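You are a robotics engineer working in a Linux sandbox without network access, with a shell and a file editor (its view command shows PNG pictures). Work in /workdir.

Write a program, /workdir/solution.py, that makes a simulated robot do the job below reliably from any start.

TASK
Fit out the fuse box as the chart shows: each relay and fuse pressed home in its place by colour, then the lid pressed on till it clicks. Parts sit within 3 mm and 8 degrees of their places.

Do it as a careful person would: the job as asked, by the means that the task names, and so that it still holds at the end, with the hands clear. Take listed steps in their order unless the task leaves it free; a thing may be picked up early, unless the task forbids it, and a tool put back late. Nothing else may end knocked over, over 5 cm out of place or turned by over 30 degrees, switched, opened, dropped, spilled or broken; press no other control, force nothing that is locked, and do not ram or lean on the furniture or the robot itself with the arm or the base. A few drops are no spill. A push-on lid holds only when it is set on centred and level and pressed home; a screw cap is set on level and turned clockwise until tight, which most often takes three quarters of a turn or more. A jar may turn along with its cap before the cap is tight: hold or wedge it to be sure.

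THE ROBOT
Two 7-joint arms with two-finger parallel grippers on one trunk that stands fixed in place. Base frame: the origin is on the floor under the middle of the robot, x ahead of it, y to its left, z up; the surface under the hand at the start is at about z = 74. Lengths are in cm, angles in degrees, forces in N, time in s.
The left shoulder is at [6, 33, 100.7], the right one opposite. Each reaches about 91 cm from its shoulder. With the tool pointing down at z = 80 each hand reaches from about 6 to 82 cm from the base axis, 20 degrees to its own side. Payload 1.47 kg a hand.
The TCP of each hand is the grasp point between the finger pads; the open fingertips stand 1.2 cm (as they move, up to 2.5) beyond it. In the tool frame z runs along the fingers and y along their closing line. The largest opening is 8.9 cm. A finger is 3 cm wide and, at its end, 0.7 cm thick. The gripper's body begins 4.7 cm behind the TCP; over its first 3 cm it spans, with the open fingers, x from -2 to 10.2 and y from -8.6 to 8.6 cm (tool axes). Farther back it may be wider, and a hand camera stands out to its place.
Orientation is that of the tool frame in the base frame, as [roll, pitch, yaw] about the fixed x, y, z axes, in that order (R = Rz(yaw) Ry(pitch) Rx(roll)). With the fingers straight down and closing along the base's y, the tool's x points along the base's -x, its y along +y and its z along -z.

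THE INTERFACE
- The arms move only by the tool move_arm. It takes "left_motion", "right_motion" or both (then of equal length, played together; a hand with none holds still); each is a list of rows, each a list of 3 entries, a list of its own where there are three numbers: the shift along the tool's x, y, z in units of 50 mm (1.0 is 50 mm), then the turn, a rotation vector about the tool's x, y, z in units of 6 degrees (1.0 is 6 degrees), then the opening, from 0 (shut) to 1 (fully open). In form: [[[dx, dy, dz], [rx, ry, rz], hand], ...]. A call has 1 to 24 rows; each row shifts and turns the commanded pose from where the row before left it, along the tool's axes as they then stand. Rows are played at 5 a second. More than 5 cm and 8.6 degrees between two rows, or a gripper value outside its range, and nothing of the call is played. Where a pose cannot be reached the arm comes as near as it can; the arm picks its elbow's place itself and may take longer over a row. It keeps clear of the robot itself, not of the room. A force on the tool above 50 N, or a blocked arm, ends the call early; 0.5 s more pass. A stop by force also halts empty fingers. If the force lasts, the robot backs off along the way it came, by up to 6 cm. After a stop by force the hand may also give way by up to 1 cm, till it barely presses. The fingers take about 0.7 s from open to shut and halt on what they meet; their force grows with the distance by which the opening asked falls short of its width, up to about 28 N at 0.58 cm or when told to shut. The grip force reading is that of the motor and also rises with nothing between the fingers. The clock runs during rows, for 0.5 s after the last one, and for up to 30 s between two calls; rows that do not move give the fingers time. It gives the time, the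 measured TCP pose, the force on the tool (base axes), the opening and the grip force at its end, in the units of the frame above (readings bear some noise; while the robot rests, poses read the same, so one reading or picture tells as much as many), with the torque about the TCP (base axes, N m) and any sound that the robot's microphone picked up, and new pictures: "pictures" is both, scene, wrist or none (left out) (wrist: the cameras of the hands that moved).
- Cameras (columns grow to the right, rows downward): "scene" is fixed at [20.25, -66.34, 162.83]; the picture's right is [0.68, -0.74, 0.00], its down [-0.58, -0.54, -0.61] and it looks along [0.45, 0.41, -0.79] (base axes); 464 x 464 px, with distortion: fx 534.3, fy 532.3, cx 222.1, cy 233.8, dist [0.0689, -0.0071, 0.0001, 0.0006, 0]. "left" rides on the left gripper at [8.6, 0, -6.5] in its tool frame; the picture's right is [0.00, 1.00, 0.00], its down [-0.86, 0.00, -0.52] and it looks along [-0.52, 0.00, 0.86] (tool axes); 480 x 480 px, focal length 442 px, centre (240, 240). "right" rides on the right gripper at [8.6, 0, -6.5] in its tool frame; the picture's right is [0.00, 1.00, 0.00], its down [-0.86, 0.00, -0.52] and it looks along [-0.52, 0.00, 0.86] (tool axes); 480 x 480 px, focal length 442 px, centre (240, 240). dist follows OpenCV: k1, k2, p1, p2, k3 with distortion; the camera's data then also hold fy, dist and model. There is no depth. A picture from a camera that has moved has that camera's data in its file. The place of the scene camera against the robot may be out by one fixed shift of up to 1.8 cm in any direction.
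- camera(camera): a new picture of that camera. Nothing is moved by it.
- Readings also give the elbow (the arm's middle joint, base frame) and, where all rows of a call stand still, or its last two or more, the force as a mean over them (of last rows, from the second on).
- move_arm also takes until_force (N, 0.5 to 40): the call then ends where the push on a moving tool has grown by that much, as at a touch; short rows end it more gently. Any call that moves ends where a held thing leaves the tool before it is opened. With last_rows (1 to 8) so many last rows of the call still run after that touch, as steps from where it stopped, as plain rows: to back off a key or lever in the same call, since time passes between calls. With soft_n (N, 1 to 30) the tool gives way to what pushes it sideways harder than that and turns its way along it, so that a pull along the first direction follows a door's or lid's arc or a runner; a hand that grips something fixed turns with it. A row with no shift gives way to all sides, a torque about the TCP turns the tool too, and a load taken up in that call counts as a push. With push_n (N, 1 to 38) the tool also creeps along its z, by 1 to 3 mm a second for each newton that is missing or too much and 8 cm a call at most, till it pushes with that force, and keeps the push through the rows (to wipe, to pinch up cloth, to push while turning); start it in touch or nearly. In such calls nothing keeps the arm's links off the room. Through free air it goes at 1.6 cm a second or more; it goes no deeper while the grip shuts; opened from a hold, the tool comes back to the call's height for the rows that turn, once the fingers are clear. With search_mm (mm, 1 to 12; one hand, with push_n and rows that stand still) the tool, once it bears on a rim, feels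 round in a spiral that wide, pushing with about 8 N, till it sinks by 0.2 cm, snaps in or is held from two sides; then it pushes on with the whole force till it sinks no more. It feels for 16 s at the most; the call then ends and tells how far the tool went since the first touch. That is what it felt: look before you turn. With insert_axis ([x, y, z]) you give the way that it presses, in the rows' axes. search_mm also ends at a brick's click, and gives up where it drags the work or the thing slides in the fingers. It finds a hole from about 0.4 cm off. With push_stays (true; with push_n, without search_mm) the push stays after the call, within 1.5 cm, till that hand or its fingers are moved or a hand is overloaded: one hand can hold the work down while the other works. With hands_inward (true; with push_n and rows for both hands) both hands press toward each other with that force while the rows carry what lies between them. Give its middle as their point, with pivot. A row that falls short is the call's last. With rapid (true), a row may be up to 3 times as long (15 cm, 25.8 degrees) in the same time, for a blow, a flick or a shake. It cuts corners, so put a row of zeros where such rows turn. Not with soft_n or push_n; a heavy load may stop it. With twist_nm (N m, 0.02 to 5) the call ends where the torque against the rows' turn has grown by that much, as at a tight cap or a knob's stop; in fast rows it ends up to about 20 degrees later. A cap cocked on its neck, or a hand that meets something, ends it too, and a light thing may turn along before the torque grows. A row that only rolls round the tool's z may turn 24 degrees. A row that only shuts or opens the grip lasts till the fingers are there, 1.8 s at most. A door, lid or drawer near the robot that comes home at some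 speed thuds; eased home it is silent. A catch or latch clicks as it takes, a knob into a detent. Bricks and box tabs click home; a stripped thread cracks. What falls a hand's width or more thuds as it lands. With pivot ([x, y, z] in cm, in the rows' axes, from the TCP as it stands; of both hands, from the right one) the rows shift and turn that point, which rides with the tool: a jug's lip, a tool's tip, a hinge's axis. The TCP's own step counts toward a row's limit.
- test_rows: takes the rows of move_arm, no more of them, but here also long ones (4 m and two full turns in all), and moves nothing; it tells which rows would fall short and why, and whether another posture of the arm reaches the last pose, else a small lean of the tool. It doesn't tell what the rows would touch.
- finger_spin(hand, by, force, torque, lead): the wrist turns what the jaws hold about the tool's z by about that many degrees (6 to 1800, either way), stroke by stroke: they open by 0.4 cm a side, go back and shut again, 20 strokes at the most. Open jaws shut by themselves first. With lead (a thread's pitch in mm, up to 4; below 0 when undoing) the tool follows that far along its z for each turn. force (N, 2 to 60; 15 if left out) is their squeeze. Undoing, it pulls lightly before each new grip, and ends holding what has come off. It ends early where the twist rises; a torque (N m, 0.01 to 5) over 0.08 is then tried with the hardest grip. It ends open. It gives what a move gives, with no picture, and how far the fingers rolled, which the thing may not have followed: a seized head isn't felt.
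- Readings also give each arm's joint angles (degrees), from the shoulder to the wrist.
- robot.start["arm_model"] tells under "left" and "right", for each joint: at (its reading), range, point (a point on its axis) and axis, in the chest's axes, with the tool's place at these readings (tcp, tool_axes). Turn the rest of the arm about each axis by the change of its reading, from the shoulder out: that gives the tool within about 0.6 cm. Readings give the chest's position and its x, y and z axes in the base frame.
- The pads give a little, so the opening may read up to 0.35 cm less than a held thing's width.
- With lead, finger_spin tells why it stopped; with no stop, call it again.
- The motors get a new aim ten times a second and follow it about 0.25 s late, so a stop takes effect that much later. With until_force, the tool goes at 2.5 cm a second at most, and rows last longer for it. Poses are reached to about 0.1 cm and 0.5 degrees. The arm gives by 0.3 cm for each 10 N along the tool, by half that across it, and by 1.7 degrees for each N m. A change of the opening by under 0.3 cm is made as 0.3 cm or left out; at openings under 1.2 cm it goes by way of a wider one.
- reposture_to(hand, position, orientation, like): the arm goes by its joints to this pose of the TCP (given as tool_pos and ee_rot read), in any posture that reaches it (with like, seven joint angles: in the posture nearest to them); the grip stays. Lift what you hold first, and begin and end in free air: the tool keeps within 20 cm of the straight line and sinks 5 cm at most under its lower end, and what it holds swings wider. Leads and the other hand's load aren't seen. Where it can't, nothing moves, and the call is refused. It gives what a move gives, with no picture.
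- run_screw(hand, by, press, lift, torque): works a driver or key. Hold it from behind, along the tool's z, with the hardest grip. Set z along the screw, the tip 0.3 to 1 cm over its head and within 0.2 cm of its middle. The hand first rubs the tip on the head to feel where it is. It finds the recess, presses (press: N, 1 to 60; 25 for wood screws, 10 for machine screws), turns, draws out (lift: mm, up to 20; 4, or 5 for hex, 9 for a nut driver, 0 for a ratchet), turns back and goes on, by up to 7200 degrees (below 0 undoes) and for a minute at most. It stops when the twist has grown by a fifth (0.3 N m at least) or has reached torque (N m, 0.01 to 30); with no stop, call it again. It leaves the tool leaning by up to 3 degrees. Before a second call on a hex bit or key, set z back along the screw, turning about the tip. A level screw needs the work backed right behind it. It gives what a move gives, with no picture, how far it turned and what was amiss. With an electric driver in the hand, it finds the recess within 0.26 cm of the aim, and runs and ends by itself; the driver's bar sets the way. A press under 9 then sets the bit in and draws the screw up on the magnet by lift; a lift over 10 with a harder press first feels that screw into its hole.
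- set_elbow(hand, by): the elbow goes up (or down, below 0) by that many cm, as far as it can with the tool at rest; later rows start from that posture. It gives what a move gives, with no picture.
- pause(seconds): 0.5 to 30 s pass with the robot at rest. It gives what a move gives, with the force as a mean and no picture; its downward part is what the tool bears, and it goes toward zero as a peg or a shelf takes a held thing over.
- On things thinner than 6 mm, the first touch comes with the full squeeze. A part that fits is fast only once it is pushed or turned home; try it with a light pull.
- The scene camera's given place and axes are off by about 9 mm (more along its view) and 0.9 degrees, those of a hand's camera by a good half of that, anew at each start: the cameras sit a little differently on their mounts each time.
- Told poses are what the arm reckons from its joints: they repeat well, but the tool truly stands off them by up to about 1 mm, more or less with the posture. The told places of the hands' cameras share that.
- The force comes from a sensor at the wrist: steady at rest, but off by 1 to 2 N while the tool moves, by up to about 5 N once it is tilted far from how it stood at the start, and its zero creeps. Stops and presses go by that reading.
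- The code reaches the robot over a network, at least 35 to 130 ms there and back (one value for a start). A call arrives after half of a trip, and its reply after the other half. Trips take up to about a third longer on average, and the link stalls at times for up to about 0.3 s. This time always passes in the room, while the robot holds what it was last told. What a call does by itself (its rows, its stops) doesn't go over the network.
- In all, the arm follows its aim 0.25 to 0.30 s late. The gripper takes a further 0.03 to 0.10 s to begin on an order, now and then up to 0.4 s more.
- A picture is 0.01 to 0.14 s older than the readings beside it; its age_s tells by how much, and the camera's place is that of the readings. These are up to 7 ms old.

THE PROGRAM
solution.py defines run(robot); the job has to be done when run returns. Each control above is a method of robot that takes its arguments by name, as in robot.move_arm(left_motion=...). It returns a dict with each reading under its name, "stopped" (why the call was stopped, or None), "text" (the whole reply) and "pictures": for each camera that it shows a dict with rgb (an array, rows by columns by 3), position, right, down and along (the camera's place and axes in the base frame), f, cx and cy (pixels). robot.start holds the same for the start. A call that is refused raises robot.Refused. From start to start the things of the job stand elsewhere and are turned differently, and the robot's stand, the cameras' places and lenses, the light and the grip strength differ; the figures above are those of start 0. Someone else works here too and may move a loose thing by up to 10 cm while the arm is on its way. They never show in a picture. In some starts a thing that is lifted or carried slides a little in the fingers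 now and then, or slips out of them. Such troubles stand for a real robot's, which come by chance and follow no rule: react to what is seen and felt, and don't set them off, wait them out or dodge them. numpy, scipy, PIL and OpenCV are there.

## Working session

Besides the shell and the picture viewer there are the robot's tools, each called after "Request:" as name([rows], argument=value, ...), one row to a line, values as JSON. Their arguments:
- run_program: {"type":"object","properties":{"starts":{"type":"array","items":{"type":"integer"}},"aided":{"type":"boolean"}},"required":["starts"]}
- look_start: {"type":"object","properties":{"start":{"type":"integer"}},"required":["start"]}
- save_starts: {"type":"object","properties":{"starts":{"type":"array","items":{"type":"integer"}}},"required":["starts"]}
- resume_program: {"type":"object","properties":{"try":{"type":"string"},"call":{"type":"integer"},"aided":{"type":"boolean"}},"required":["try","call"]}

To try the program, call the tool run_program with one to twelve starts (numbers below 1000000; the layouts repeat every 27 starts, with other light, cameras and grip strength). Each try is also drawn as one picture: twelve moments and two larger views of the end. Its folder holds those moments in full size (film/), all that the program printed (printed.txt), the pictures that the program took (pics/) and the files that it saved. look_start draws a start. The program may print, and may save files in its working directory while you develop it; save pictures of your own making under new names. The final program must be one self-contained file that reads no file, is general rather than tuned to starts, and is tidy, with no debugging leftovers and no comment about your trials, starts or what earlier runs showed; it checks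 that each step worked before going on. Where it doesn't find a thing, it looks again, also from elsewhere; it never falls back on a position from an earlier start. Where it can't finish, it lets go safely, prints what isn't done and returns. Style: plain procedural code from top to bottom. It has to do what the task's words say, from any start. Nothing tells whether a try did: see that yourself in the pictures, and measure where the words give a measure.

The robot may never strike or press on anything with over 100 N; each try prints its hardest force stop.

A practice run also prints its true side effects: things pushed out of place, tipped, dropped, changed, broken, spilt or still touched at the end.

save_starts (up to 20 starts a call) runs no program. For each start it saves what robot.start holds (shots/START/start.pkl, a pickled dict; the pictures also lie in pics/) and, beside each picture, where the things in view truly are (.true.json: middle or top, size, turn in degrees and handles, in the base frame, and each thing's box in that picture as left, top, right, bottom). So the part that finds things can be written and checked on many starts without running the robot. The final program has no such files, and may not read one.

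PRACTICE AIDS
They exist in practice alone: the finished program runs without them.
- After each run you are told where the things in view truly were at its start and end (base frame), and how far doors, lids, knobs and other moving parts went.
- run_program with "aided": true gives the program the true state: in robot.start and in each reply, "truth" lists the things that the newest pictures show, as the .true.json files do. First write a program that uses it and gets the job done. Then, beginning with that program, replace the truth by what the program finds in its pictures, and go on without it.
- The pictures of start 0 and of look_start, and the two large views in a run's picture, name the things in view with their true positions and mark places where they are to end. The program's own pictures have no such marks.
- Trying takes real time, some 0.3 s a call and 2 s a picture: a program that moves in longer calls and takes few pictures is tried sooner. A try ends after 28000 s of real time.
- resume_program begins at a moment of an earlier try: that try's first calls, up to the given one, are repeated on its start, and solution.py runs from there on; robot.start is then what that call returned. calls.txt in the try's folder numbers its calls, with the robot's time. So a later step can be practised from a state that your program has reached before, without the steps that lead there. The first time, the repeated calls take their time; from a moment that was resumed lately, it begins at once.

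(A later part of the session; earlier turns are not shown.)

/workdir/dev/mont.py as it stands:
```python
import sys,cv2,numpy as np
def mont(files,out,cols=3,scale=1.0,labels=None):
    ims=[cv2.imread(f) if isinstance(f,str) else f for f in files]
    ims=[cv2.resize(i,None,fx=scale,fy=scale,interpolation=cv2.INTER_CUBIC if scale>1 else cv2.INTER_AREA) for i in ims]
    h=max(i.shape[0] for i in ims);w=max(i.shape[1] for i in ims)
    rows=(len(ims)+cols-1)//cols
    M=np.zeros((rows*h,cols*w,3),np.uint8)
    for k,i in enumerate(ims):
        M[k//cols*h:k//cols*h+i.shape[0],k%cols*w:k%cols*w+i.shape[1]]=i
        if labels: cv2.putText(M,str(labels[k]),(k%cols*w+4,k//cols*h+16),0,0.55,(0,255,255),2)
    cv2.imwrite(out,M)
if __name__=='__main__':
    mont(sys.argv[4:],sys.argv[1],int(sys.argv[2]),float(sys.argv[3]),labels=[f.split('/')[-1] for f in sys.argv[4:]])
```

View /workdir/v/sc0.png

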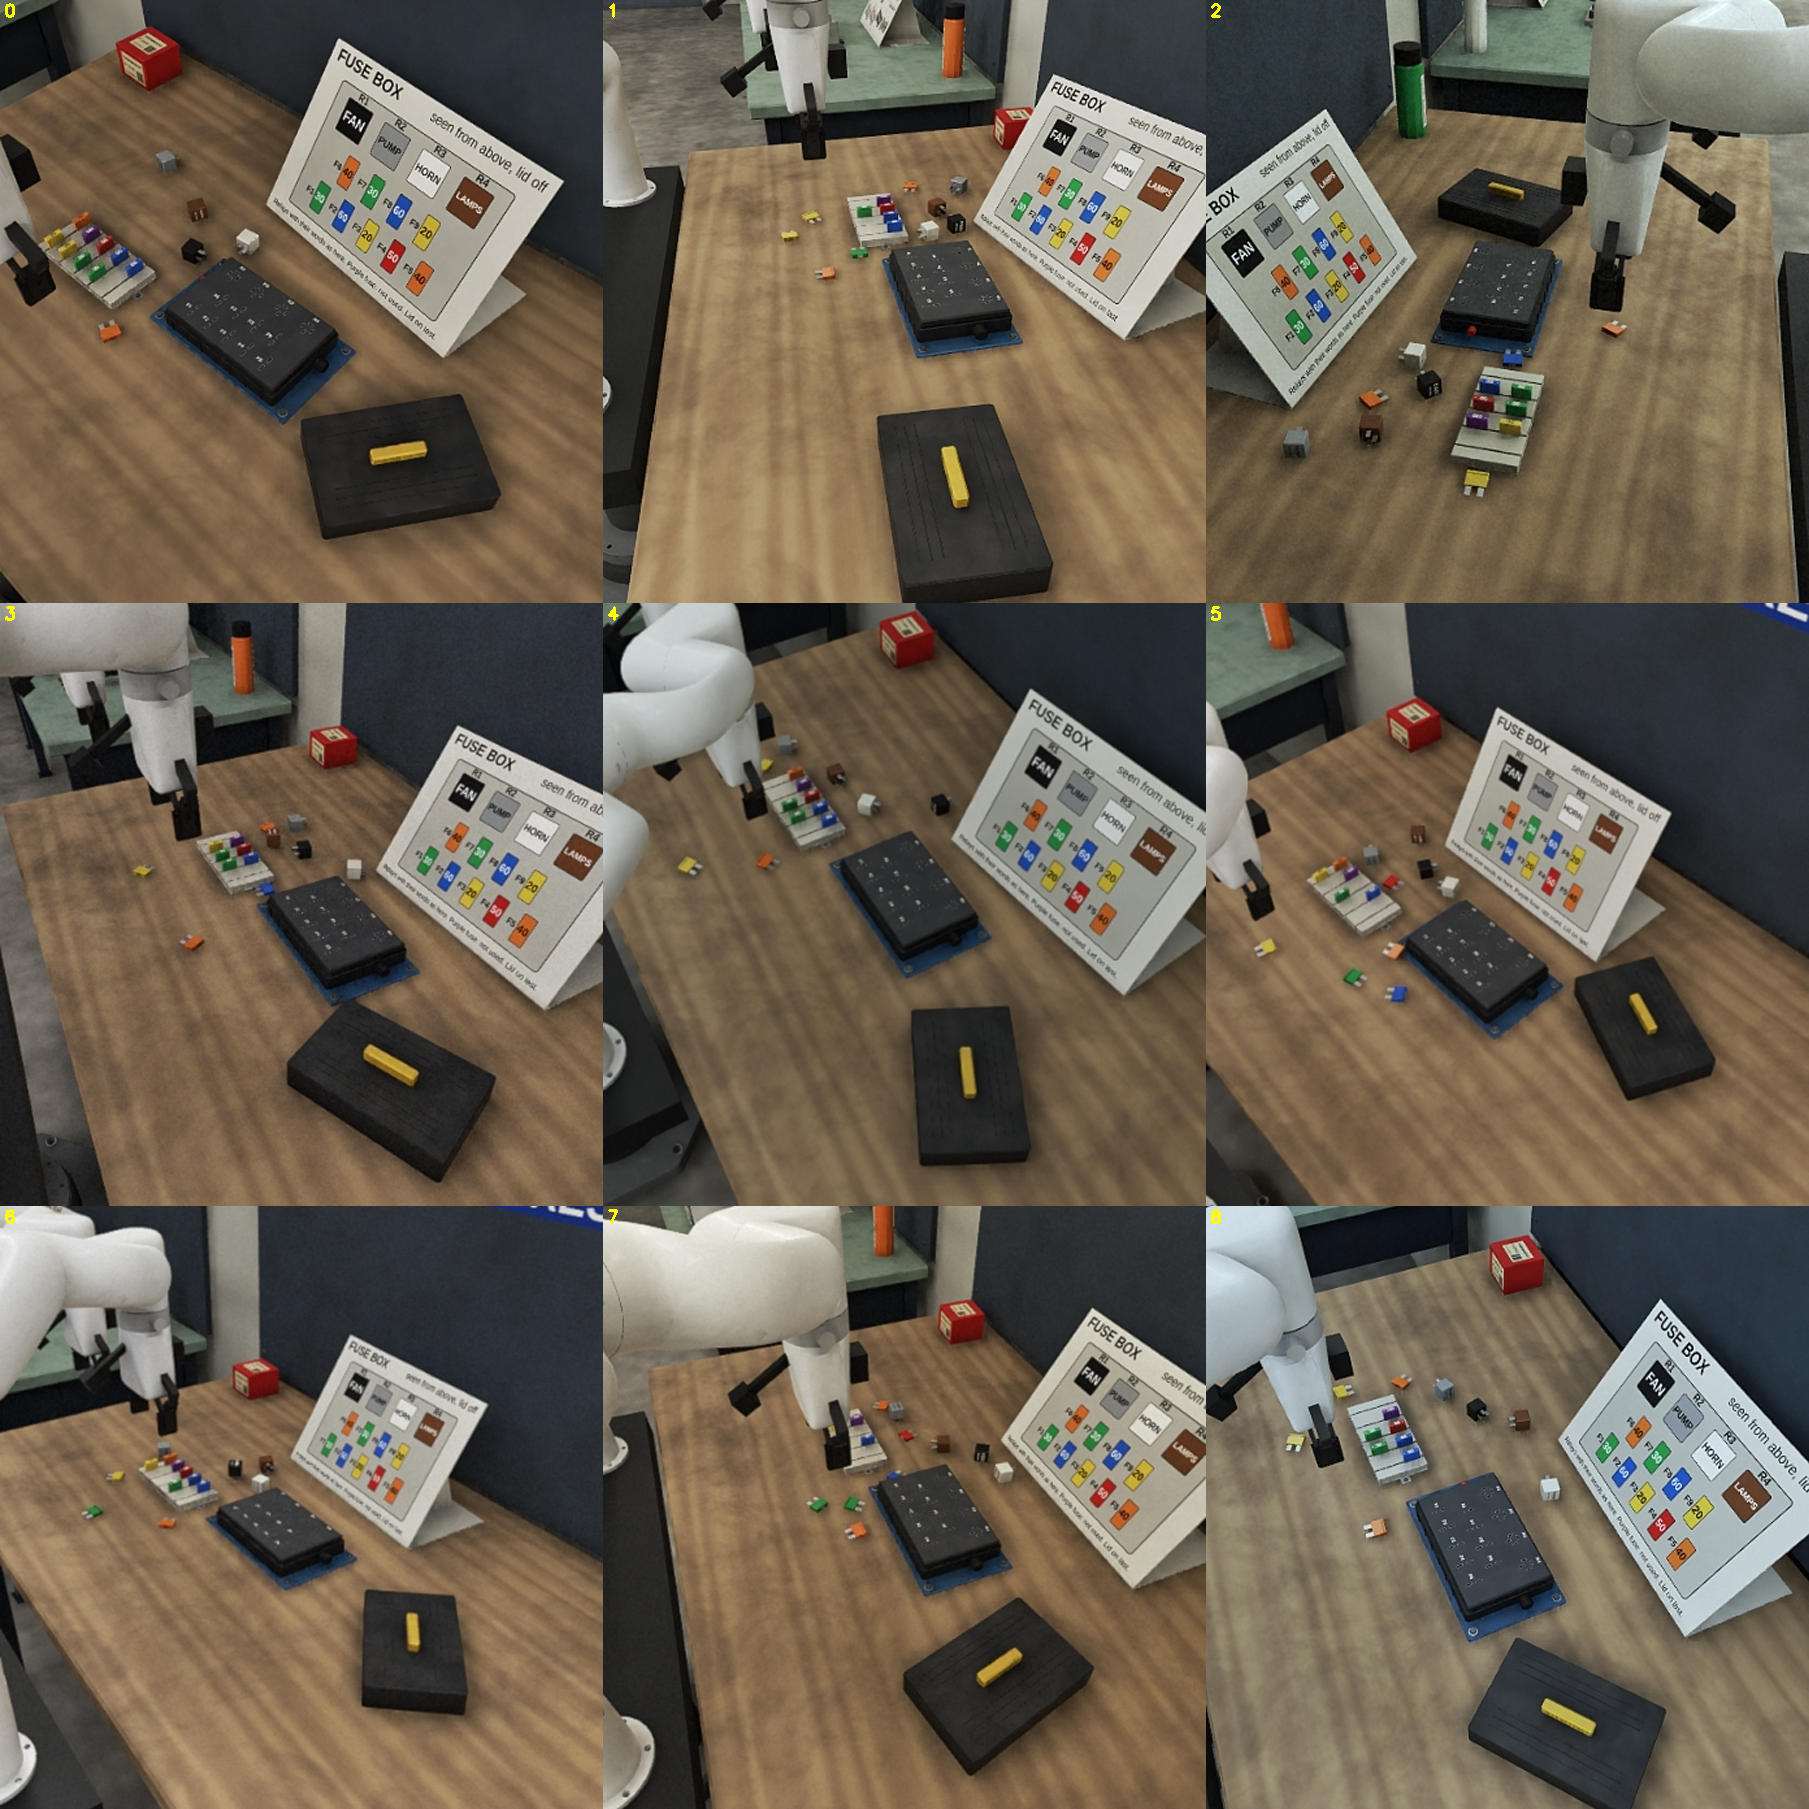

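View /workdir/v/sc1.png

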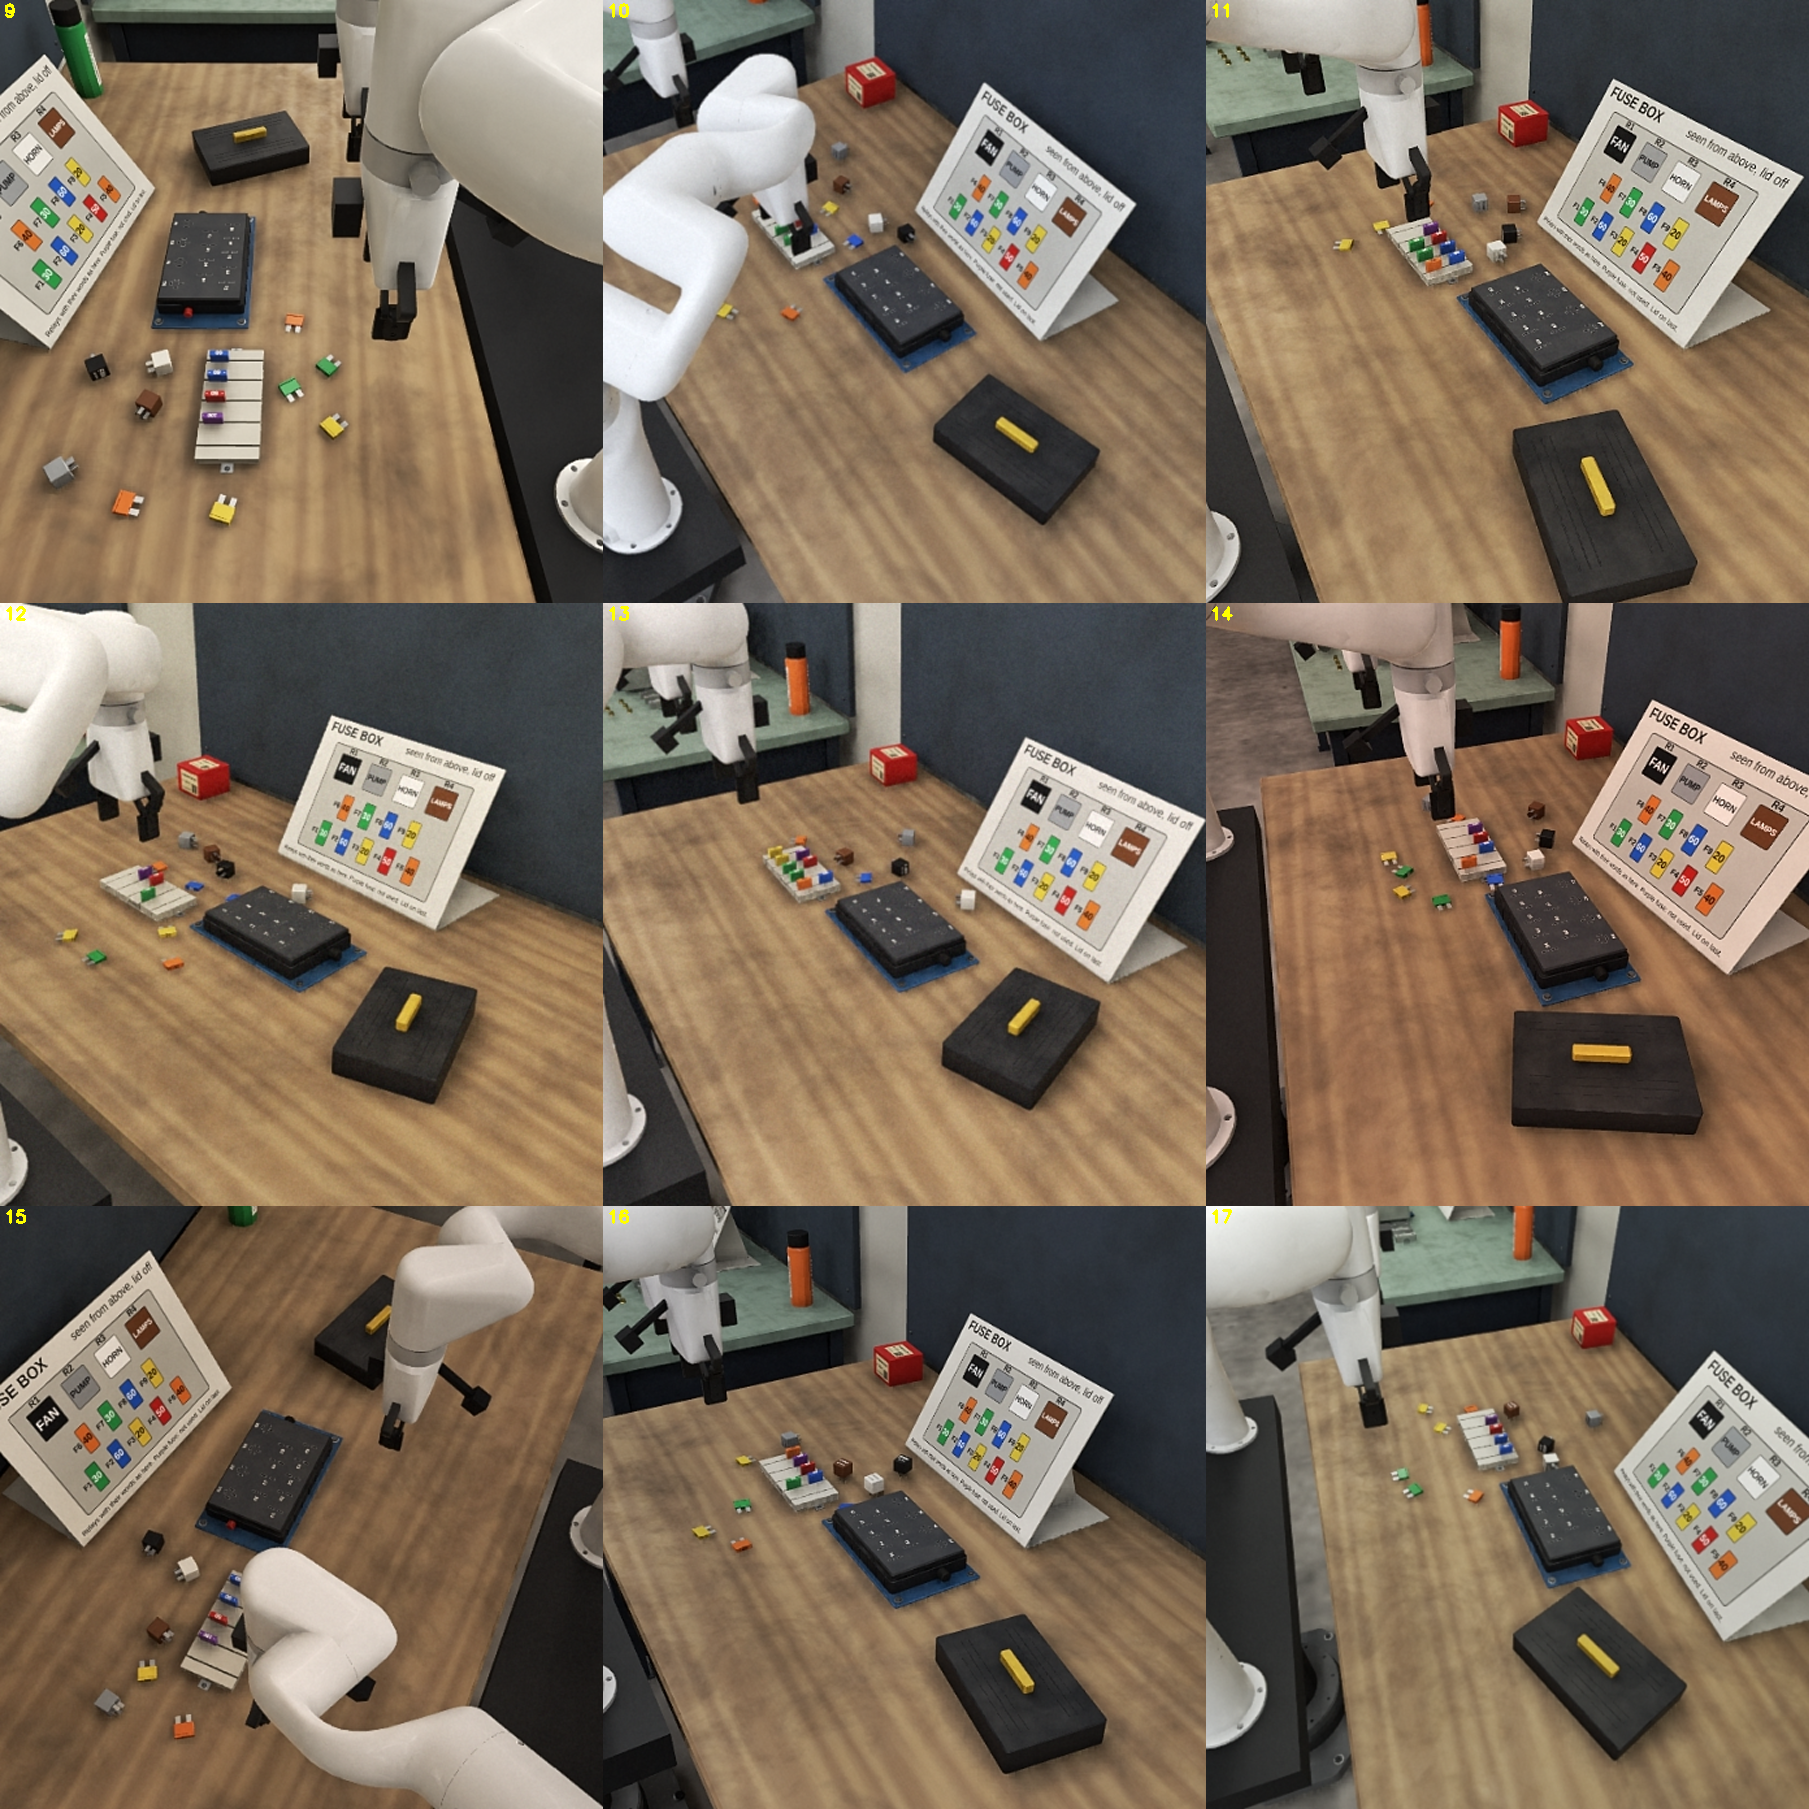

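View /workdir/v/sc2.png

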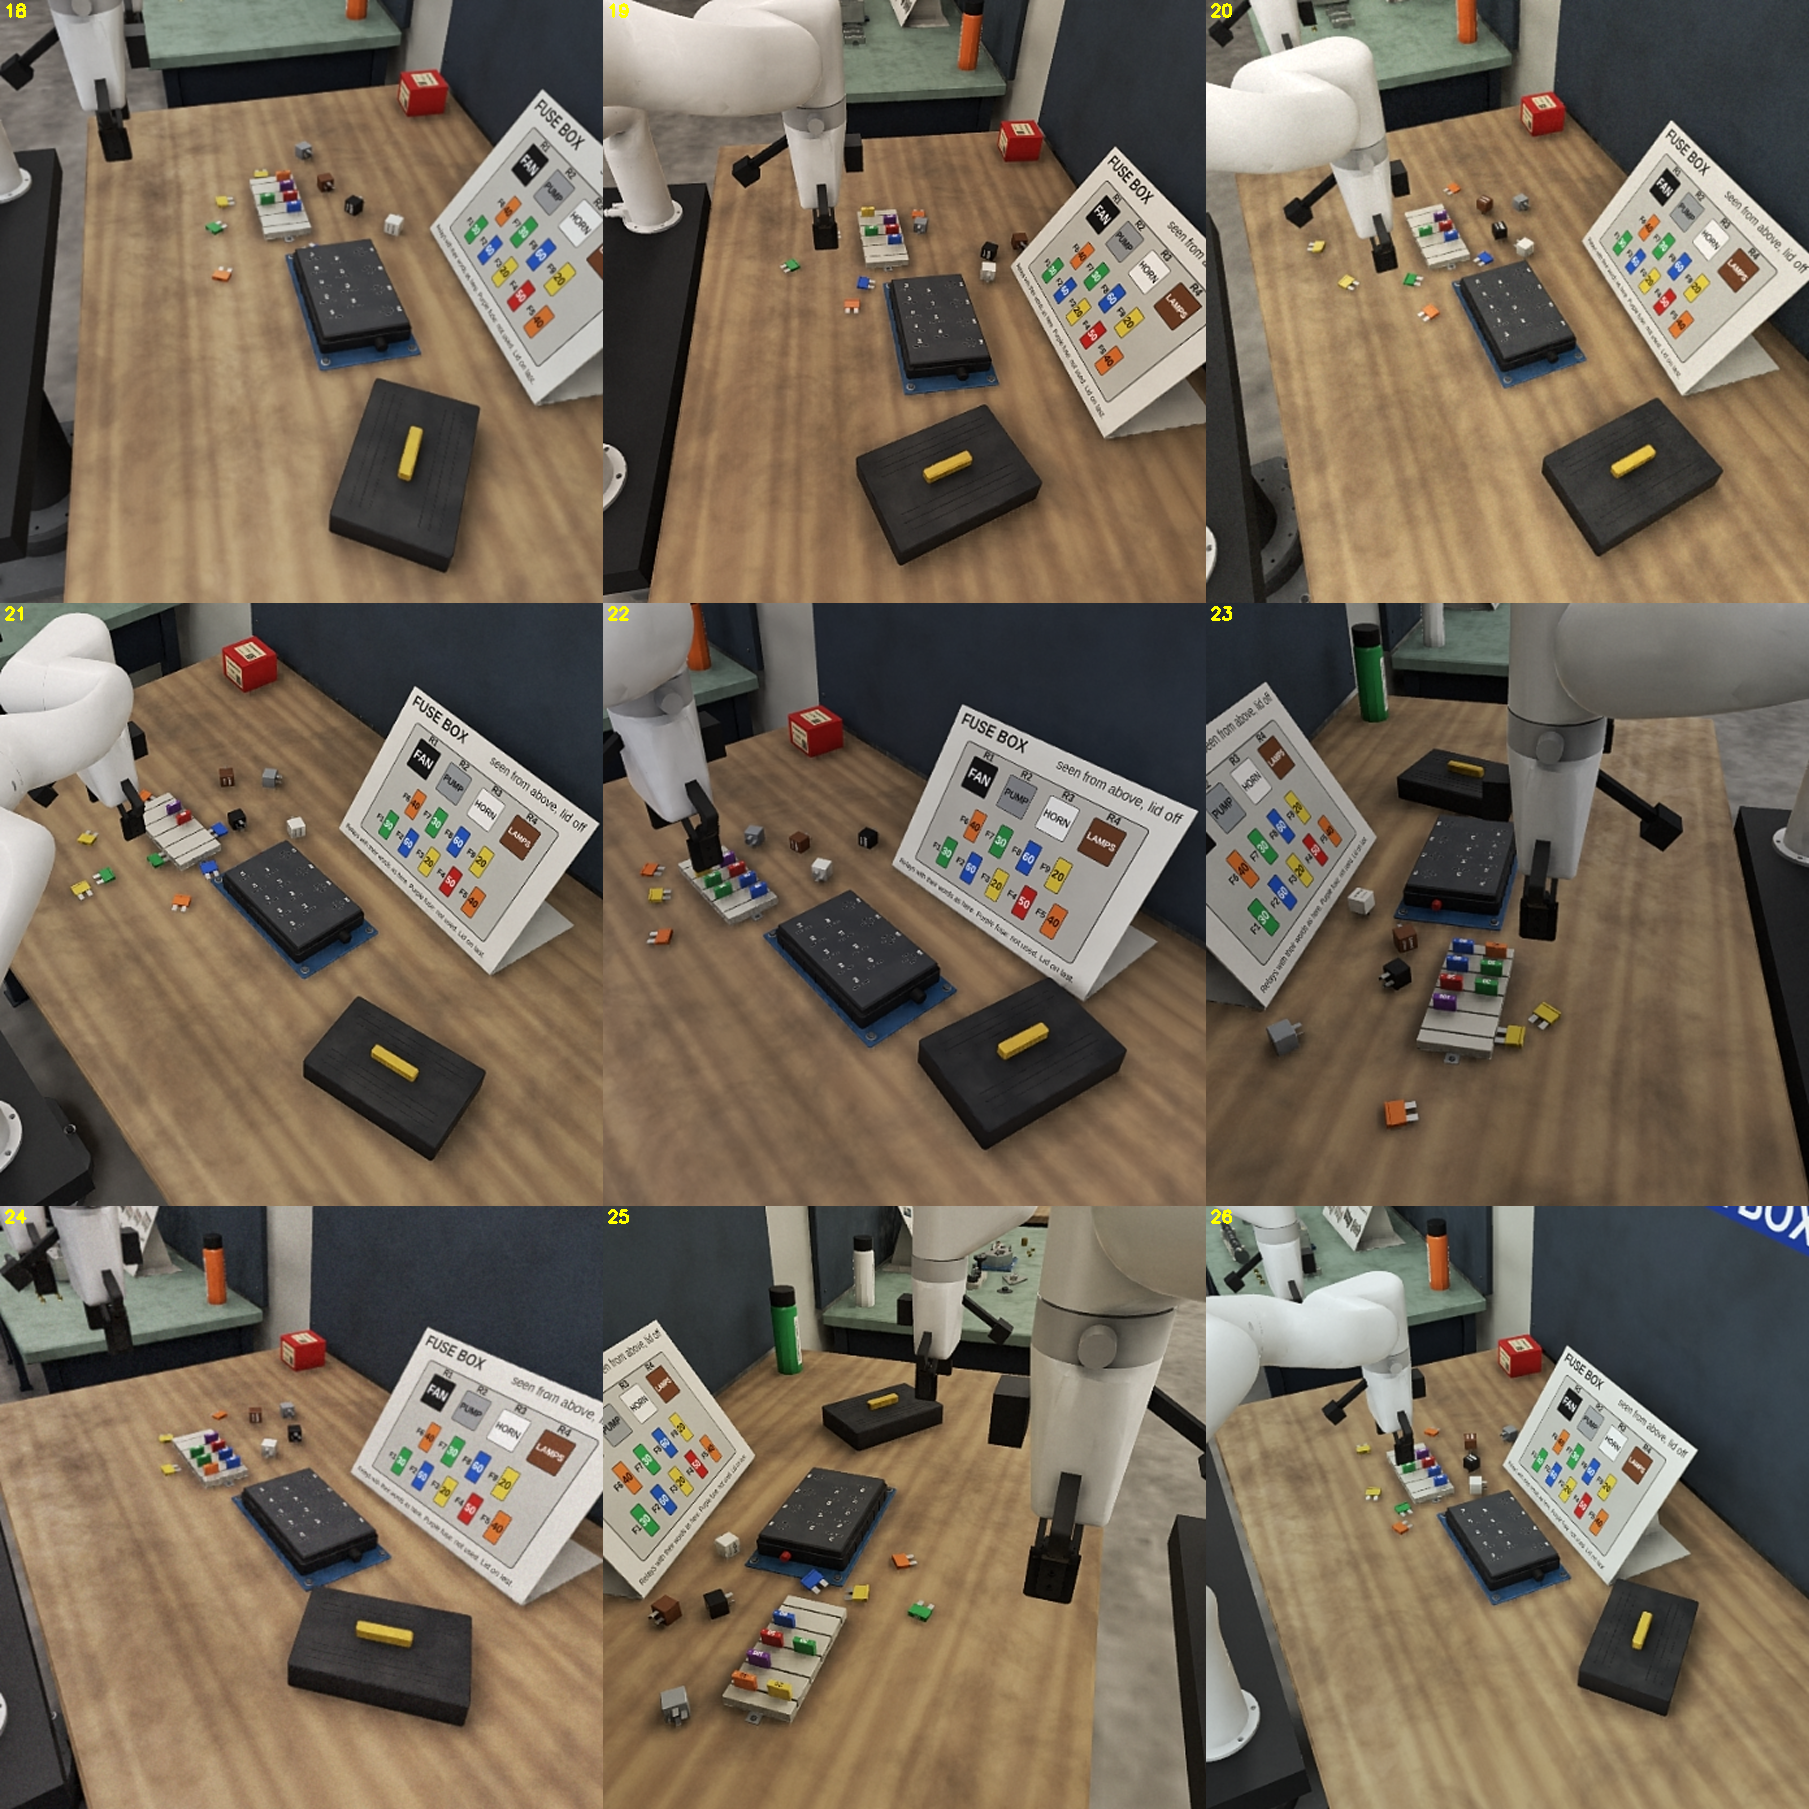

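```bash
cd /workdir; cat > dev/truth.py <<'E'
import json,glob,pickle
def truth(i):
    T={}
    for c in ('scene','left','right'):
        d=json.load(open(f'/workdir/shots/{i}/pics/000_{c}.true.json'))
        for t in d['things']:
            T[(t['name'],tuple(t.get('centre',t.get('top',()))))]=t
    return list(T.values())
E
python3 - <<'E'
import sys; sys.path.insert(0,'dev')
from truth import *
for i in list(range(29)):
    T=truth(i)
    s=pickle.load(open(f'shots/{i}/start.pkl','rb'))
    lid=[t for t in T if 'lid' in t['name']][0]
    pur=[t for t in T if 'purple' in t['name']][0]
    print(i,len(T),'lid',lid['centre'],lid['yaw'],'purple',pur['centre'],pur['yaw'])
    print('   R',' | '.join(f"{t['name'][:3]} {t['centre'][0]:.0f},{t['centre'][1]:.0f} y{t['yaw']:.0f} t{t['tilt']}" for t in T if 'relay' in t['name']))
    print('   F',' | '.join(f"{t['name'][:3]} {t['centre'][0]:.0f},{t['centre'][1]:.0f} t{t['tilt']}" for t in T if t['name'].endswith('fuse') and t['tilt']>2))
    for t in T:
        if set(t)-{'name','centre','size','yaw','tilt','foot_top_z','box'}: print(t)
E
```

```text
0 15 lid [59.7, -49.2, 77.1] 142.0 purple [58.8, 12.1, 76.1] 90.0
   R bla 68,-2 y-80 t90 | gre 81,18 y-15 t90 | whi 75,-7 y-174 t90 | bro 76,5 y64 t90
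   F ora 49,-4 t87
1 15 lid [52.9, -59.7, 77.1] 86.0 purple [58.8, 12.1, 76.1] 90.0
   R bla 71,3 y101 t90 | gre 76,18 y-135 t90 | whi 65,0 y-167 t90 | bro 69,9 y-73 t90
   F yel 39,7 t87 | ora 44,-8 t87 | ora 66,22 t87 | gre 51,-2 t87 | yel 44,13 t87
2 15 lid [68.5, -47.9, 77.1] 163.0 purple [58.8, 12.1, 76.1] 90.0
   R bla 68,4 y-45 t90 | gre 82,20 y-78 t90 | whi 72,-1 y-1 t90 | bro 73,16 y100 t90
   F yel 57,21 t80 | ora 43,-16 t87 | ora 75,8 t87 | blu 58,-5 t95
3 15 lid [59.2, -44.9, 77.1] -64.0 purple [63.8, 17.1, 76.1] 90.0
   R bla 75,10 y167 t90 | gre 79,20 y-11 t90 | whi 81,-1 y-32 t90 | bro 71,16 y72 t0
   F yel 45,19 t87 | ora 46,-6 t87 | ora 73,22 t87 | blu 63,2 t87
4 15 lid [53.0, -64.7, 77.1] -117.0 purple [58.8, 2.1, 76.1] 90.0
   R bla 80,-14 y-3 t90 | gre 62,16 y-20 t90 | whi 68,-8 y-49 t90 | bro 66,3 y-93 t90
   F yel 55,14 t87 | ora 46,-10 t87 | yel 33,-5 t87
5 15 lid [78.7, -54.0, 77.1] -114.0 purple [63.8, 7.1, 76.1] 90.0
   R bla 76,-1 y-26 t90 | gre 71,10 y57 t90 | whi 76,-7 y119 t90 | bro 82,9 y51 t90
   F red 70,1 t87 | ora 59,-12 t83 | gre 50,-13 t87 | blu 53,-20 t87 | yel 42,4 t87
6 15 lid [66.3, -48.7, 77.1] -131.0 purple [63.8, 22.1, 76.1] 90.0
   R bla 74,15 y52 t0 | gre 66,33 y63 t90 | whi 76,8 y13 t90 | bro 81,14 y-111 t90
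   F gre 42,19 t87 | ora 53,7 t87 | yel 52,29 t87
7 15 lid [58.1, -41.6, 77.1] -166.0 purple [58.8, 22.1, 76.1] 90.0
   R bla 80,4 y56 t90 | gre 68,23 y83 t0 | whi 81,-3 y-5 t90 | bro 73,10 y158 t90
   F gre 44,3 t87 | red 68,16 t87 | ora 49,-6 t87 | ora 67,29 t87 | gre 51,0 t87 | blu 61,4 t87
8 15 lid [62.0, -50.9, 77.1] -51.0 purple [58.8, 12.1, 76.1] 90.0
   R bla 74,7 y-74 t90 | gre 70,16 y105 t90 | whi 78,-14 y76 t90 | bro 80,2 y165 t90
   F yel 41,14 t87 | ora 48,-9 t87 | ora 64,22 t87 | yel 53,23 t87
9 15 lid [56.7, -44.5, 77.1] -159.0 purple [58.8, 22.1, 76.1] 90.0
   R bla 78,12 y-63 t90 | gre 79,29 y-141 t90 | whi 68,12 y19 t90 | bro 69,19 y64 t90
   F gre 42,11 t87 | yel 41,22 t87 | ora 47,3 t87 | ora 69,33 t87 | gre 48,16 t87 | yel 56,34 t87
10 15 lid [60.2, -56.9, 77.1] 103.0 purple [58.8, 12.1, 76.1] 90.0
   R bla 75,-6 y-92 t90 | gre 79,26 y8 t90 | whi 72,0 y-24 t90 | bro 73,15 y-71 t90
   F yel 67,11 t87 | ora 46,-10 t87 | ora 56,21 t87 | blu 65,-1 t87 | yel 36,-4 t87
11 15 lid [50.7, -51.0, 77.1] 74.0 purple [58.8, 12.1, 76.1] 90.0
   R bla 73,5 y-21 t90 | gre 73,18 y76 t90 | whi 67,1 y-94 t90 | bro 79,14 y-27 t90
   F yel 43,18 t87 | ora 64,25 t87 | yel 52,20 t87
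12 15 lid [62.7, -53.0, 77.1] 21.0 purple [63.8, 12.1, 76.1] 90.0
   R bla 77,4 y-163 t90 | gre 81,20 y-63 t90 | whi 81,-13 y-52 t90 | bro 80,11 y-107 t90
   F gre 42,-3 t87 | blu 70,5 t87 | yel 42,6 t87 | ora 51,-13 t87 | ora 69,16 t87 | blu 71,-5 t90 | yel 56,-4 t87
13 15 lid [65.0, -48.2, 77.1] -156.0 purple [58.8, 17.1, 76.1] 90.0
   R bla 75,5 y103 t90 | gre 82,15 y142 t90 | whi 79,-12 y142 t90 | bro 66,14 y-168 t90
   F blu 67,6 t87 | ora 62,27 t87
14 15 lid [57.1, -42.4, 77.1] 159.0 purple [58.8, 17.1, 76.1] 90.0
   R bla 72,11 y144 t90 | gre 54,33 y48 t90 | whi 66,5 y-180 t90 | bro 74,21 y-143 t90
   F gre 42,11 t87 | yel 41,16 t87 | ora 57,25 t92 | gre 47,-1 t87 | blu 58,2 t79 | yel 41,5 t87
15 15 lid [58.1, -59.3, 77.1] 75.0 purple [58.8, 12.1, 76.1] 90.0
   R bla 76,0 y92 t90 | gre 68,27 y171 t90 | whi 68,2 y52 t90 | bro 66,14 y167 t90
   F yel 66,20 t87 | ora 56,26 t87 | gre 42,-0 t87 | yel 47,13 t87
16 15 lid [60.2, -63.4, 77.1] -98.0 purple [58.8, 7.1, 76.1] 90.0
   R bla 76,-4 y116 t0 | gre 62,18 y6 t90 | whi 68,-7 y96 t0 | bro 65,1 y112 t0
   F gre 44,0 t87 | yel 51,16 t87 | ora 39,-11 t87 | blu 60,-10 t98 | yel 35,-4 t87
17 15 lid [60.8, -45.5, 77.1] -69.0 purple [63.8, 17.1, 76.1] 90.0
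   R bla 74,7 y37 t90 | gre 88,12 y-2 t90 | whi 72,0 y83 t92 | bro 70,20 y106 t0
   F gre 40,8 t87 | yel 53,20 t87 | ora 54,-3 t87 | ora 61,25 t87 | gre 42,2 t87 | yel 51,29 t87
18 15 lid [67.0, -48.3, 77.1] -122.0 purple [63.8, 17.1, 76.1] 90.0
   R bla 76,10 y35 t90 | gre 71,31 y-65 t90 | whi 82,2 y50 t90 | bro 72,18 y-81 t90
   F yel 60,26 t87 | ora 48,-4 t87 | gre 48,10 t87 | blu 65,-1 t87 | yel 51,18 t87
19 15 lid [58.2, -40.5, 77.1] -162.0 purple [58.8, 22.1, 76.1] 90.0
   R bla 79,11 y52 t90 | gre 66,21 y-114 t90 | whi 76,3 y-108 t90 | bro 86,12 y-93 t90
   F ora 48,-2 t87 | ora 66,27 t87 | gre 36,12 t87 | blu 51,4 t87 | yel 46,21 t87
20 15 lid [71.2, -46.1, 77.1] 7.0 purple [63.8, 22.1, 76.1] 90.0
   R bla 74,13 y88 t0 | gre 83,21 y-75 t90 | whi 78,7 y117 t90 | bro 75,23 y119 t0
   F yel 36,25 t87 | ora 53,-2 t87 | ora 70,34 t87 | gre 53,8 t87 | blu 68,8 t87 | yel 40,12 t87
21 15 lid [58.9, -61.5, 77.1] 106.0 purple [63.8, 7.1, 76.1] 90.0
   R bla 72,-2 y-100 t90 | gre 85,4 y-48 t90 | whi 80,-10 y73 t90 | bro 78,10 y61 t90
   F gre 45,2 t87 | blu 68,-1 t87 | yel 40,1 t87 | ora 53,-13 t87 | ora 62,15 t87 | gre 55,-1 t87 | blu 61,-9 t81 | yel 48,12 t87
22 15 lid [68.6, -48.1, 77.1] 172.0 purple [58.8, 12.1, 76.1] 90.0
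   R bla 84,4 y15 t90 | gre 67,17 y-145 t90 | whi 71,1 y-150 t90 | bro 73,10 y14 t90
   F yel 46,13 t87 | ora 42,4 t87 | ora 48,20 t87
23 15 lid [68.7, -41.7, 77.1] 165.0 purple [58.8, 17.1, 76.1] 90.0
   R bla 67,12 y52 t90 | gre 76,24 y-135 t90 | whi 76,-2 y78 t0 | bro 68,4 y-53 t90
   F yel 46,15 t87 | ora 60,32 t87 | yel 50,19 t87
24 15 lid [57.3, -49.7, 77.1] -44.0 purple [58.8, 12.1, 76.1] 90.0
   R bla 76,7 y-111 t90 | gre 80,17 y-102 t90 | whi 68,4 y-132 t90 | bro 73,20 y65 t90
   F yel 48,9 t87 | ora 66,25 t87 | yel 52,21 t87Traceback (most recent call last):
  File "<stdin>", line 7, in <module>
IndexError: list index out of range
```

```bash
cd /workdir; cat > dev/lib0.py <<'E'
import numpy as np, cv2, pickle, time
from scipy.spatial.transform import Rotation as Rot
S={}
LOG=[]
def note(r):
    S.update({k:v for k,v in r.items() if k!='pictures'})
    if r.get('pictures'):
        LOG.append(r)
    return r
def dump():
    pickle.dump(LOG,open('log.pkl','wb'))
def pose(h):
    return np.array(S[h+'_tool_pos'],float),Rot.from_euler('xyz',S[h+'_ee_rot'],degrees=True).as_matrix()
def rz(a): return Rot.from_euler('z',a,degrees=True).as_matrix()
def ry(a): return Rot.from_euler('y',a,degrees=True).as_matrix()
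def rx(a): return Rot.from_euler('x',a,degrees=True).as_matrix()
DOWN=np.diag([-1.,1,-1])
def ori(yaw=0,tilt=0): return rz(yaw)@DOWN@ry(tilt)
G={'left':1.0,'right':1.0}
def rows_to(p0,R0,p1,R1,g,step=4.0,turn=7.5,n=None):
    rv=Rot.from_matrix(R0.T@R1).as_rotvec()
    if n is None: n=int(max(1,np.ceil(np.linalg.norm(p1-p0)/step),np.ceil(np.degrees(np.linalg.norm(rv))/turn)))
    rows=[];R=R0
    for i in range(n):
        rows.append([(R.T@(p1-p0)/n/5).tolist(),(np.degrees(rv)/n/6).tolist(),g])
        R=R@Rot.from_rotvec(rv/n).as_matrix()
    return rows
def go(robot,h,p,R=None,g=None,pic=None,step=4.0,**kw):
    p0,R0=pose(h)
    if R is None:R=R0
    if g is not None:G[h]=g
    rows=rows_to(p0,R0,np.array(p,float),R,G[h],step)
    while rows:
        a={h+'_motion':rows[:24]};rows=rows[24:]
        r=note(robot.move_arm(**a,**kw))
        if r['stopped']:print('stopped',r['stopped']);break
    p1,R1=pose(h)
    print(h,'t',S['t'],'to',np.round(p,2),'err',np.round(p1-p,2),np.round(np.degrees(Rot.from_matrix(R.T@R1).as_rotvec()),2),'F',S[h+'_force'],'w',S[h+'_width'])
    if pic: r=note(robot.camera(camera=h))
    return r
def grip(robot,h,w):
    G[h]=w/8.9
    return note(robot.move_arm(**{h+'_motion':[[[0,0,0],[0,0,0],G[h]]]}))
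def look(robot,h,target,dist,yaw=0,tilt=0):
    R=ori(yaw,tilt)
    al=R@np.array([-.517,0,.856])
    return go(robot,h,np.array(target)-al*dist-R@np.array([8.6,0,-6.5]),R,pic=True)
E
cat > dev/e1.py <<'E'
def run(robot):
    note(robot.start)
    T=robot.start['truth']
    print(T if not isinstance(T,list) else T[:2])
    r=look(robot,'right',[62,-19,77],26,0,31)
    print(r['text']); print(r.keys())
    look(robot,'right',[62,-19,77],22,0,0)
    look(robot,'right',[64,-15,77],16,0,31)
    look(robot,'right',[64,-23,77],16,0,31)
    go(robot,'right',[55,-19,95],ori(0,0))
    look(robot,'right',[88,-21,84],38,0,-25)
    look(robot,'right',[60,-49,78],30,0,20)
    look(robot,'left',[56.5,8.5,76],22,0,31)
    look(robot,'left',[49,-3.5,74.5],16,0,31)
    look(robot,'left',[49,-3.5,74.5],16,-60,0)
    look(robot,'left',[68,-2,75],18,-60,0)
    look(robot,'left',[75.6,5,75],18,-60,0)
    look(robot,'left',[80.8,17.8,75],18,0,0)
    for w in (6,4,2.8,0.9,0):
        r=grip(robot,'left',w); print(r['text'] if w==0 else S['left_width']); note(robot.camera(camera='left'))
    dump()
E
cat dev/lib0.py dev/e1.py > solution.py
```

```text
(no output)
```

Request:
run_program(starts=[0], aided=true)

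```text
start 0: the program ran to its end; ended at 33 s after 35 calls; force stops 0; side effects: none; picture: runs/003_start0/film.png
truly, at the start (base frame, cm): green fuse middle [54.2, 8.5, 76.1], turned 90.0 degrees; blue fuse middle [58.8, 4.9, 76.1], turned 90.0 degrees; yellow fuse middle [54.2, 15.7, 76.1], turned 90.0 degrees; red fuse middle [58.8, 8.5, 76.1], turned 90.0 degrees; orange fuse middle [49.1, -3.5, 74.4], turned 70.0 degrees; orange fuse middle [59.7, 15.7, 76.1], turned 90.0 degrees; green fuse middle [54.2, 4.9, 76.1], turned 90.0 degrees; blue fuse middle [58.8, 1.3, 76.1], turned 90.0 degrees; yellow fuse middle [54.2, 12.1, 76.1], turned 90.0 degrees; black relay middle [68.3, -2.4, 75.4], turned -80.0 degrees; grey relay middle [80.8, 17.8, 75.4], turned -15.0 degrees; white relay middle [75.3, -7.1, 75.4], turned -174.0 degrees; brown relay middle [75.6, 5.2, 75.4], turned 64.0 degrees; fuse box lid middle [59.7, -49.2, 77.1], turned 142.0 degrees; purple fuse middle [58.8, 12.1, 76.1], turned 90.0 degrees
truly, at the end (base frame, cm): green fuse middle [54.2, 8.5, 76.1], turned 90.0 degrees; blue fuse middle [58.8, 4.9, 76.1], turned 90.0 degrees; yellow fuse middle [54.2, 15.7, 76.1], turned 90.0 degrees; red fuse middle [58.8, 8.5, 76.1], turned 90.0 degrees; orange fuse middle [49.1, -3.5, 74.4], turned 70.0 degrees; orange fuse middle [59.7, 15.7, 76.1], turned 90.0 degrees; green fuse middle [54.2, 4.9, 76.1], turned 90.0 degrees; blue fuse middle [58.8, 1.3, 76.1], turned 90.0 degrees; yellow fuse middle [54.2, 12.1, 76.1], turned 90.0 degrees; black relay middle [68.3, -2.4, 75.4], turned -80.0 degrees; grey relay middle [80.8, 17.8, 75.4], turned -15.0 degrees; white relay middle [75.3, -7.1, 75.4], turned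 -174.0 degrees; brown relay middle [75.6, 5.2, 75.4], turned 64.0 degrees; fuse box lid middle [59.7, -49.2, 77.1], turned 142.0 degrees; purple fuse middle [58.8, 12.1, 76.1], turned 90.0 degrees; thermostat box middle [98.0, 42.0, 77.5], turned -93.0 degrees
2, 8.5, 76.1], 'size': [0.9, 2.9, 3.4], 'yaw': 90.0, 'tilt': 0, 'foot_top_z': [74.4, 77.9]}, {'name': 'blue fuse', 'centre': [58.8, 4.9, 76.1], 'size': [0.9, 2.9, 3.4], 'yaw': 90.0, 'tilt': 0, 'foot_top_z': [74.4, 77.9]}]
right t 3.1 to [ 65.96 -19.    93.  ] err [-4.09  0.82  2.14] [-0.06 -4.3  -0.27] F [0.6, -0.4, -0.2] w 8.88
taken
dict_keys(['stopped', 'text', 'taken', 'truth', 'pictures'])
right t 5.6 to [ 59.23 -19.    89.33] err [ 0.07 -0.18 -0.11] [0.2 0.3 0.2] F [0.1, 0.0, -0.2] w 8.88
right t 7.2 to [ 67.99 -15.    83.  ] err [-2.39 -1.1   1.65] [ 0.15 -8.2   0.1 ] F [0.5, 0.3, -0.9] w 8.88
right t 8.1 to [ 67.99 -23.    83.  ] err [-2.38  6.76  1.67] [ 0.15 -8.2   0.1 ] F [0.2, -0.2, -0.6] w 8.88
right t 10.1 to [ 55 -19  95] err [ 0.   -0.07 -0.04] [-0.2  0.1  0.1] F [-0.1, -0.3, -0.3] w 8.88
right t 12.4 to [ 66.99 -21.   102.92] err [ 0.   -0.02  0.05] [ 0.  -0.1  0. ] F [-0.5, 0.2, 0.1] w 8.88
right t 14.8 to [ 60.07 -49.    98.39] err [-0.06 -0.05  0.  ] [-0.07  0.1  -0.09] F [0.0, -0.6, -0.6] w 8.88
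left t 17.4 to [60.47  8.5  88.  ] err [-0.74  0.39  0.59] [-0.05 -1.2  -0.26] F [0.2, 0.0, 0.1] w 8.88
left t 19.1 to [52.99 -3.5  80.5 ] err [-0.01 -0.03  0.1 ] [-0.25 -0.3   0.26] F [0.3, 0.0, 0.2] w 8.88
left t 21.6 to [49.16 -3.78 81.7 ] err [-0.05  0.04  0.05] [ 0.3 -0.3  0.1] F [0.0, -0.1, -0.3] w 8.88
left t 24.0 to [67.65 -1.39 83.91] err [-7.22 -0.9  -0.88] [ 0.1  0.2 -0.2] F [0.2, -0.4, 0.1] w 8.88
left t 25.6 to [75.25  5.61 83.91] err [-14.63  -7.81  -0.91] [ 0.1  0.2 -0.2] F [0.1, -0.2, -0.1] w 8.88
left t 27.8 to [80.09 17.8  83.91] err [-5.08 -5.   -0.16] [ 1.00e-02 -1.00e-01  1.51e+01] F [-0.1, -0.2, -0.2] w 8.88
6.0
4.0
2.8
0.8
t: 33.2
left_tool_pos: [75.02, 12.91, 83.77]
left_ee_rot: [180.0, 0.1, 164.9]
left_force: [0.1, -0.3, 0.1]
left_mean force: [0.17, -0.23, -0.08]
left_ft_torque: [0.05, 0.02, 0.0]
left_width: 0.0
left_gripper_force: 22.4
left_joint angles: [5.5, 83.8, 94.5, 21.6, -91.9, 97.3, -167.9]
left_elbow: [34.41, 24.99, 104.29]
right_tool_pos: [60.01, -49.01, 98.34]
right_ee_rot: [-179.9, -20.1, -179.9]
right_force: [0.4, -0.2, -0.3]
right_mean force: [0.34, -0.26, -0.31]
right_ft_torque: [0.03, 0.08, 0.0]
right_width: 8.88
right_gripper_force: 0.1
right_joint angles: [-43.3, 52.9, 64.3, 54.8, -44.6, 113.8, -175.5]
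right_elbow: [27.29, -46.51, 116.48]
left joints allow a turn about the tool's z of: [10.0, -340.0]
chest position: [-0.0, -0.02, 100.69]
chest axes: [[1.0, 0.0, 0.0], [0.0, 1.0, 0.0], [0.0, 0.0, 1.0]]
```

```bash
cd /workdir; ls runs/003_start0 runs/003_start0/pics; cat runs/003_start0/calls.txt | cut -c1-200 | head -12; python3 dev/mont.py v/a.png 3 1.25 $(ls runs/003_start0/pics/*.png | grep -v 000_ | head -9);  python3 dev/mont.py v/b.png 4 1 $(ls runs/003_start0/pics/*.png | grep -v 000_ | tail -8)
```

```text
runs/003_start0:
calls.txt
film
film.png
log.pkl
pics
printed.txt
solution.py

runs/003_start0/pics:
000_left.json
000_left.png
000_right.json
000_right.png
000_scene.json
000_scene.png
002_right.json
002_right.png
005_right.json
005_right.png
007_right.json
007_right.png
009_right.json
009_right.png
013_right.json
013_right.png
015_right.json
015_right.png
018_left.json
018_left.png
020_left.json
020_left.png
022_left.json
022_left.png
025_left.json
025_left.png
027_left.json
027_left.png
029_left.json
029_left.png
031_left.json
031_left.png
034_left.json
034_left.png
036_left.json
036_left.png
038_left.json
038_left.png
040_left.json
040_left.png
1 3.1 s move_arm
2 3.2 s camera
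3 5.6 s move_arm
4 5.6 s camera
5 7.2 s move_arm
6 7.2 s camera
7 8.1 s move_arm
8 8.1 s camera
9 10.1 s move_arm
10 12.4 s move_arm
11 12.5 s camera
12 14.8 s move_arm
```

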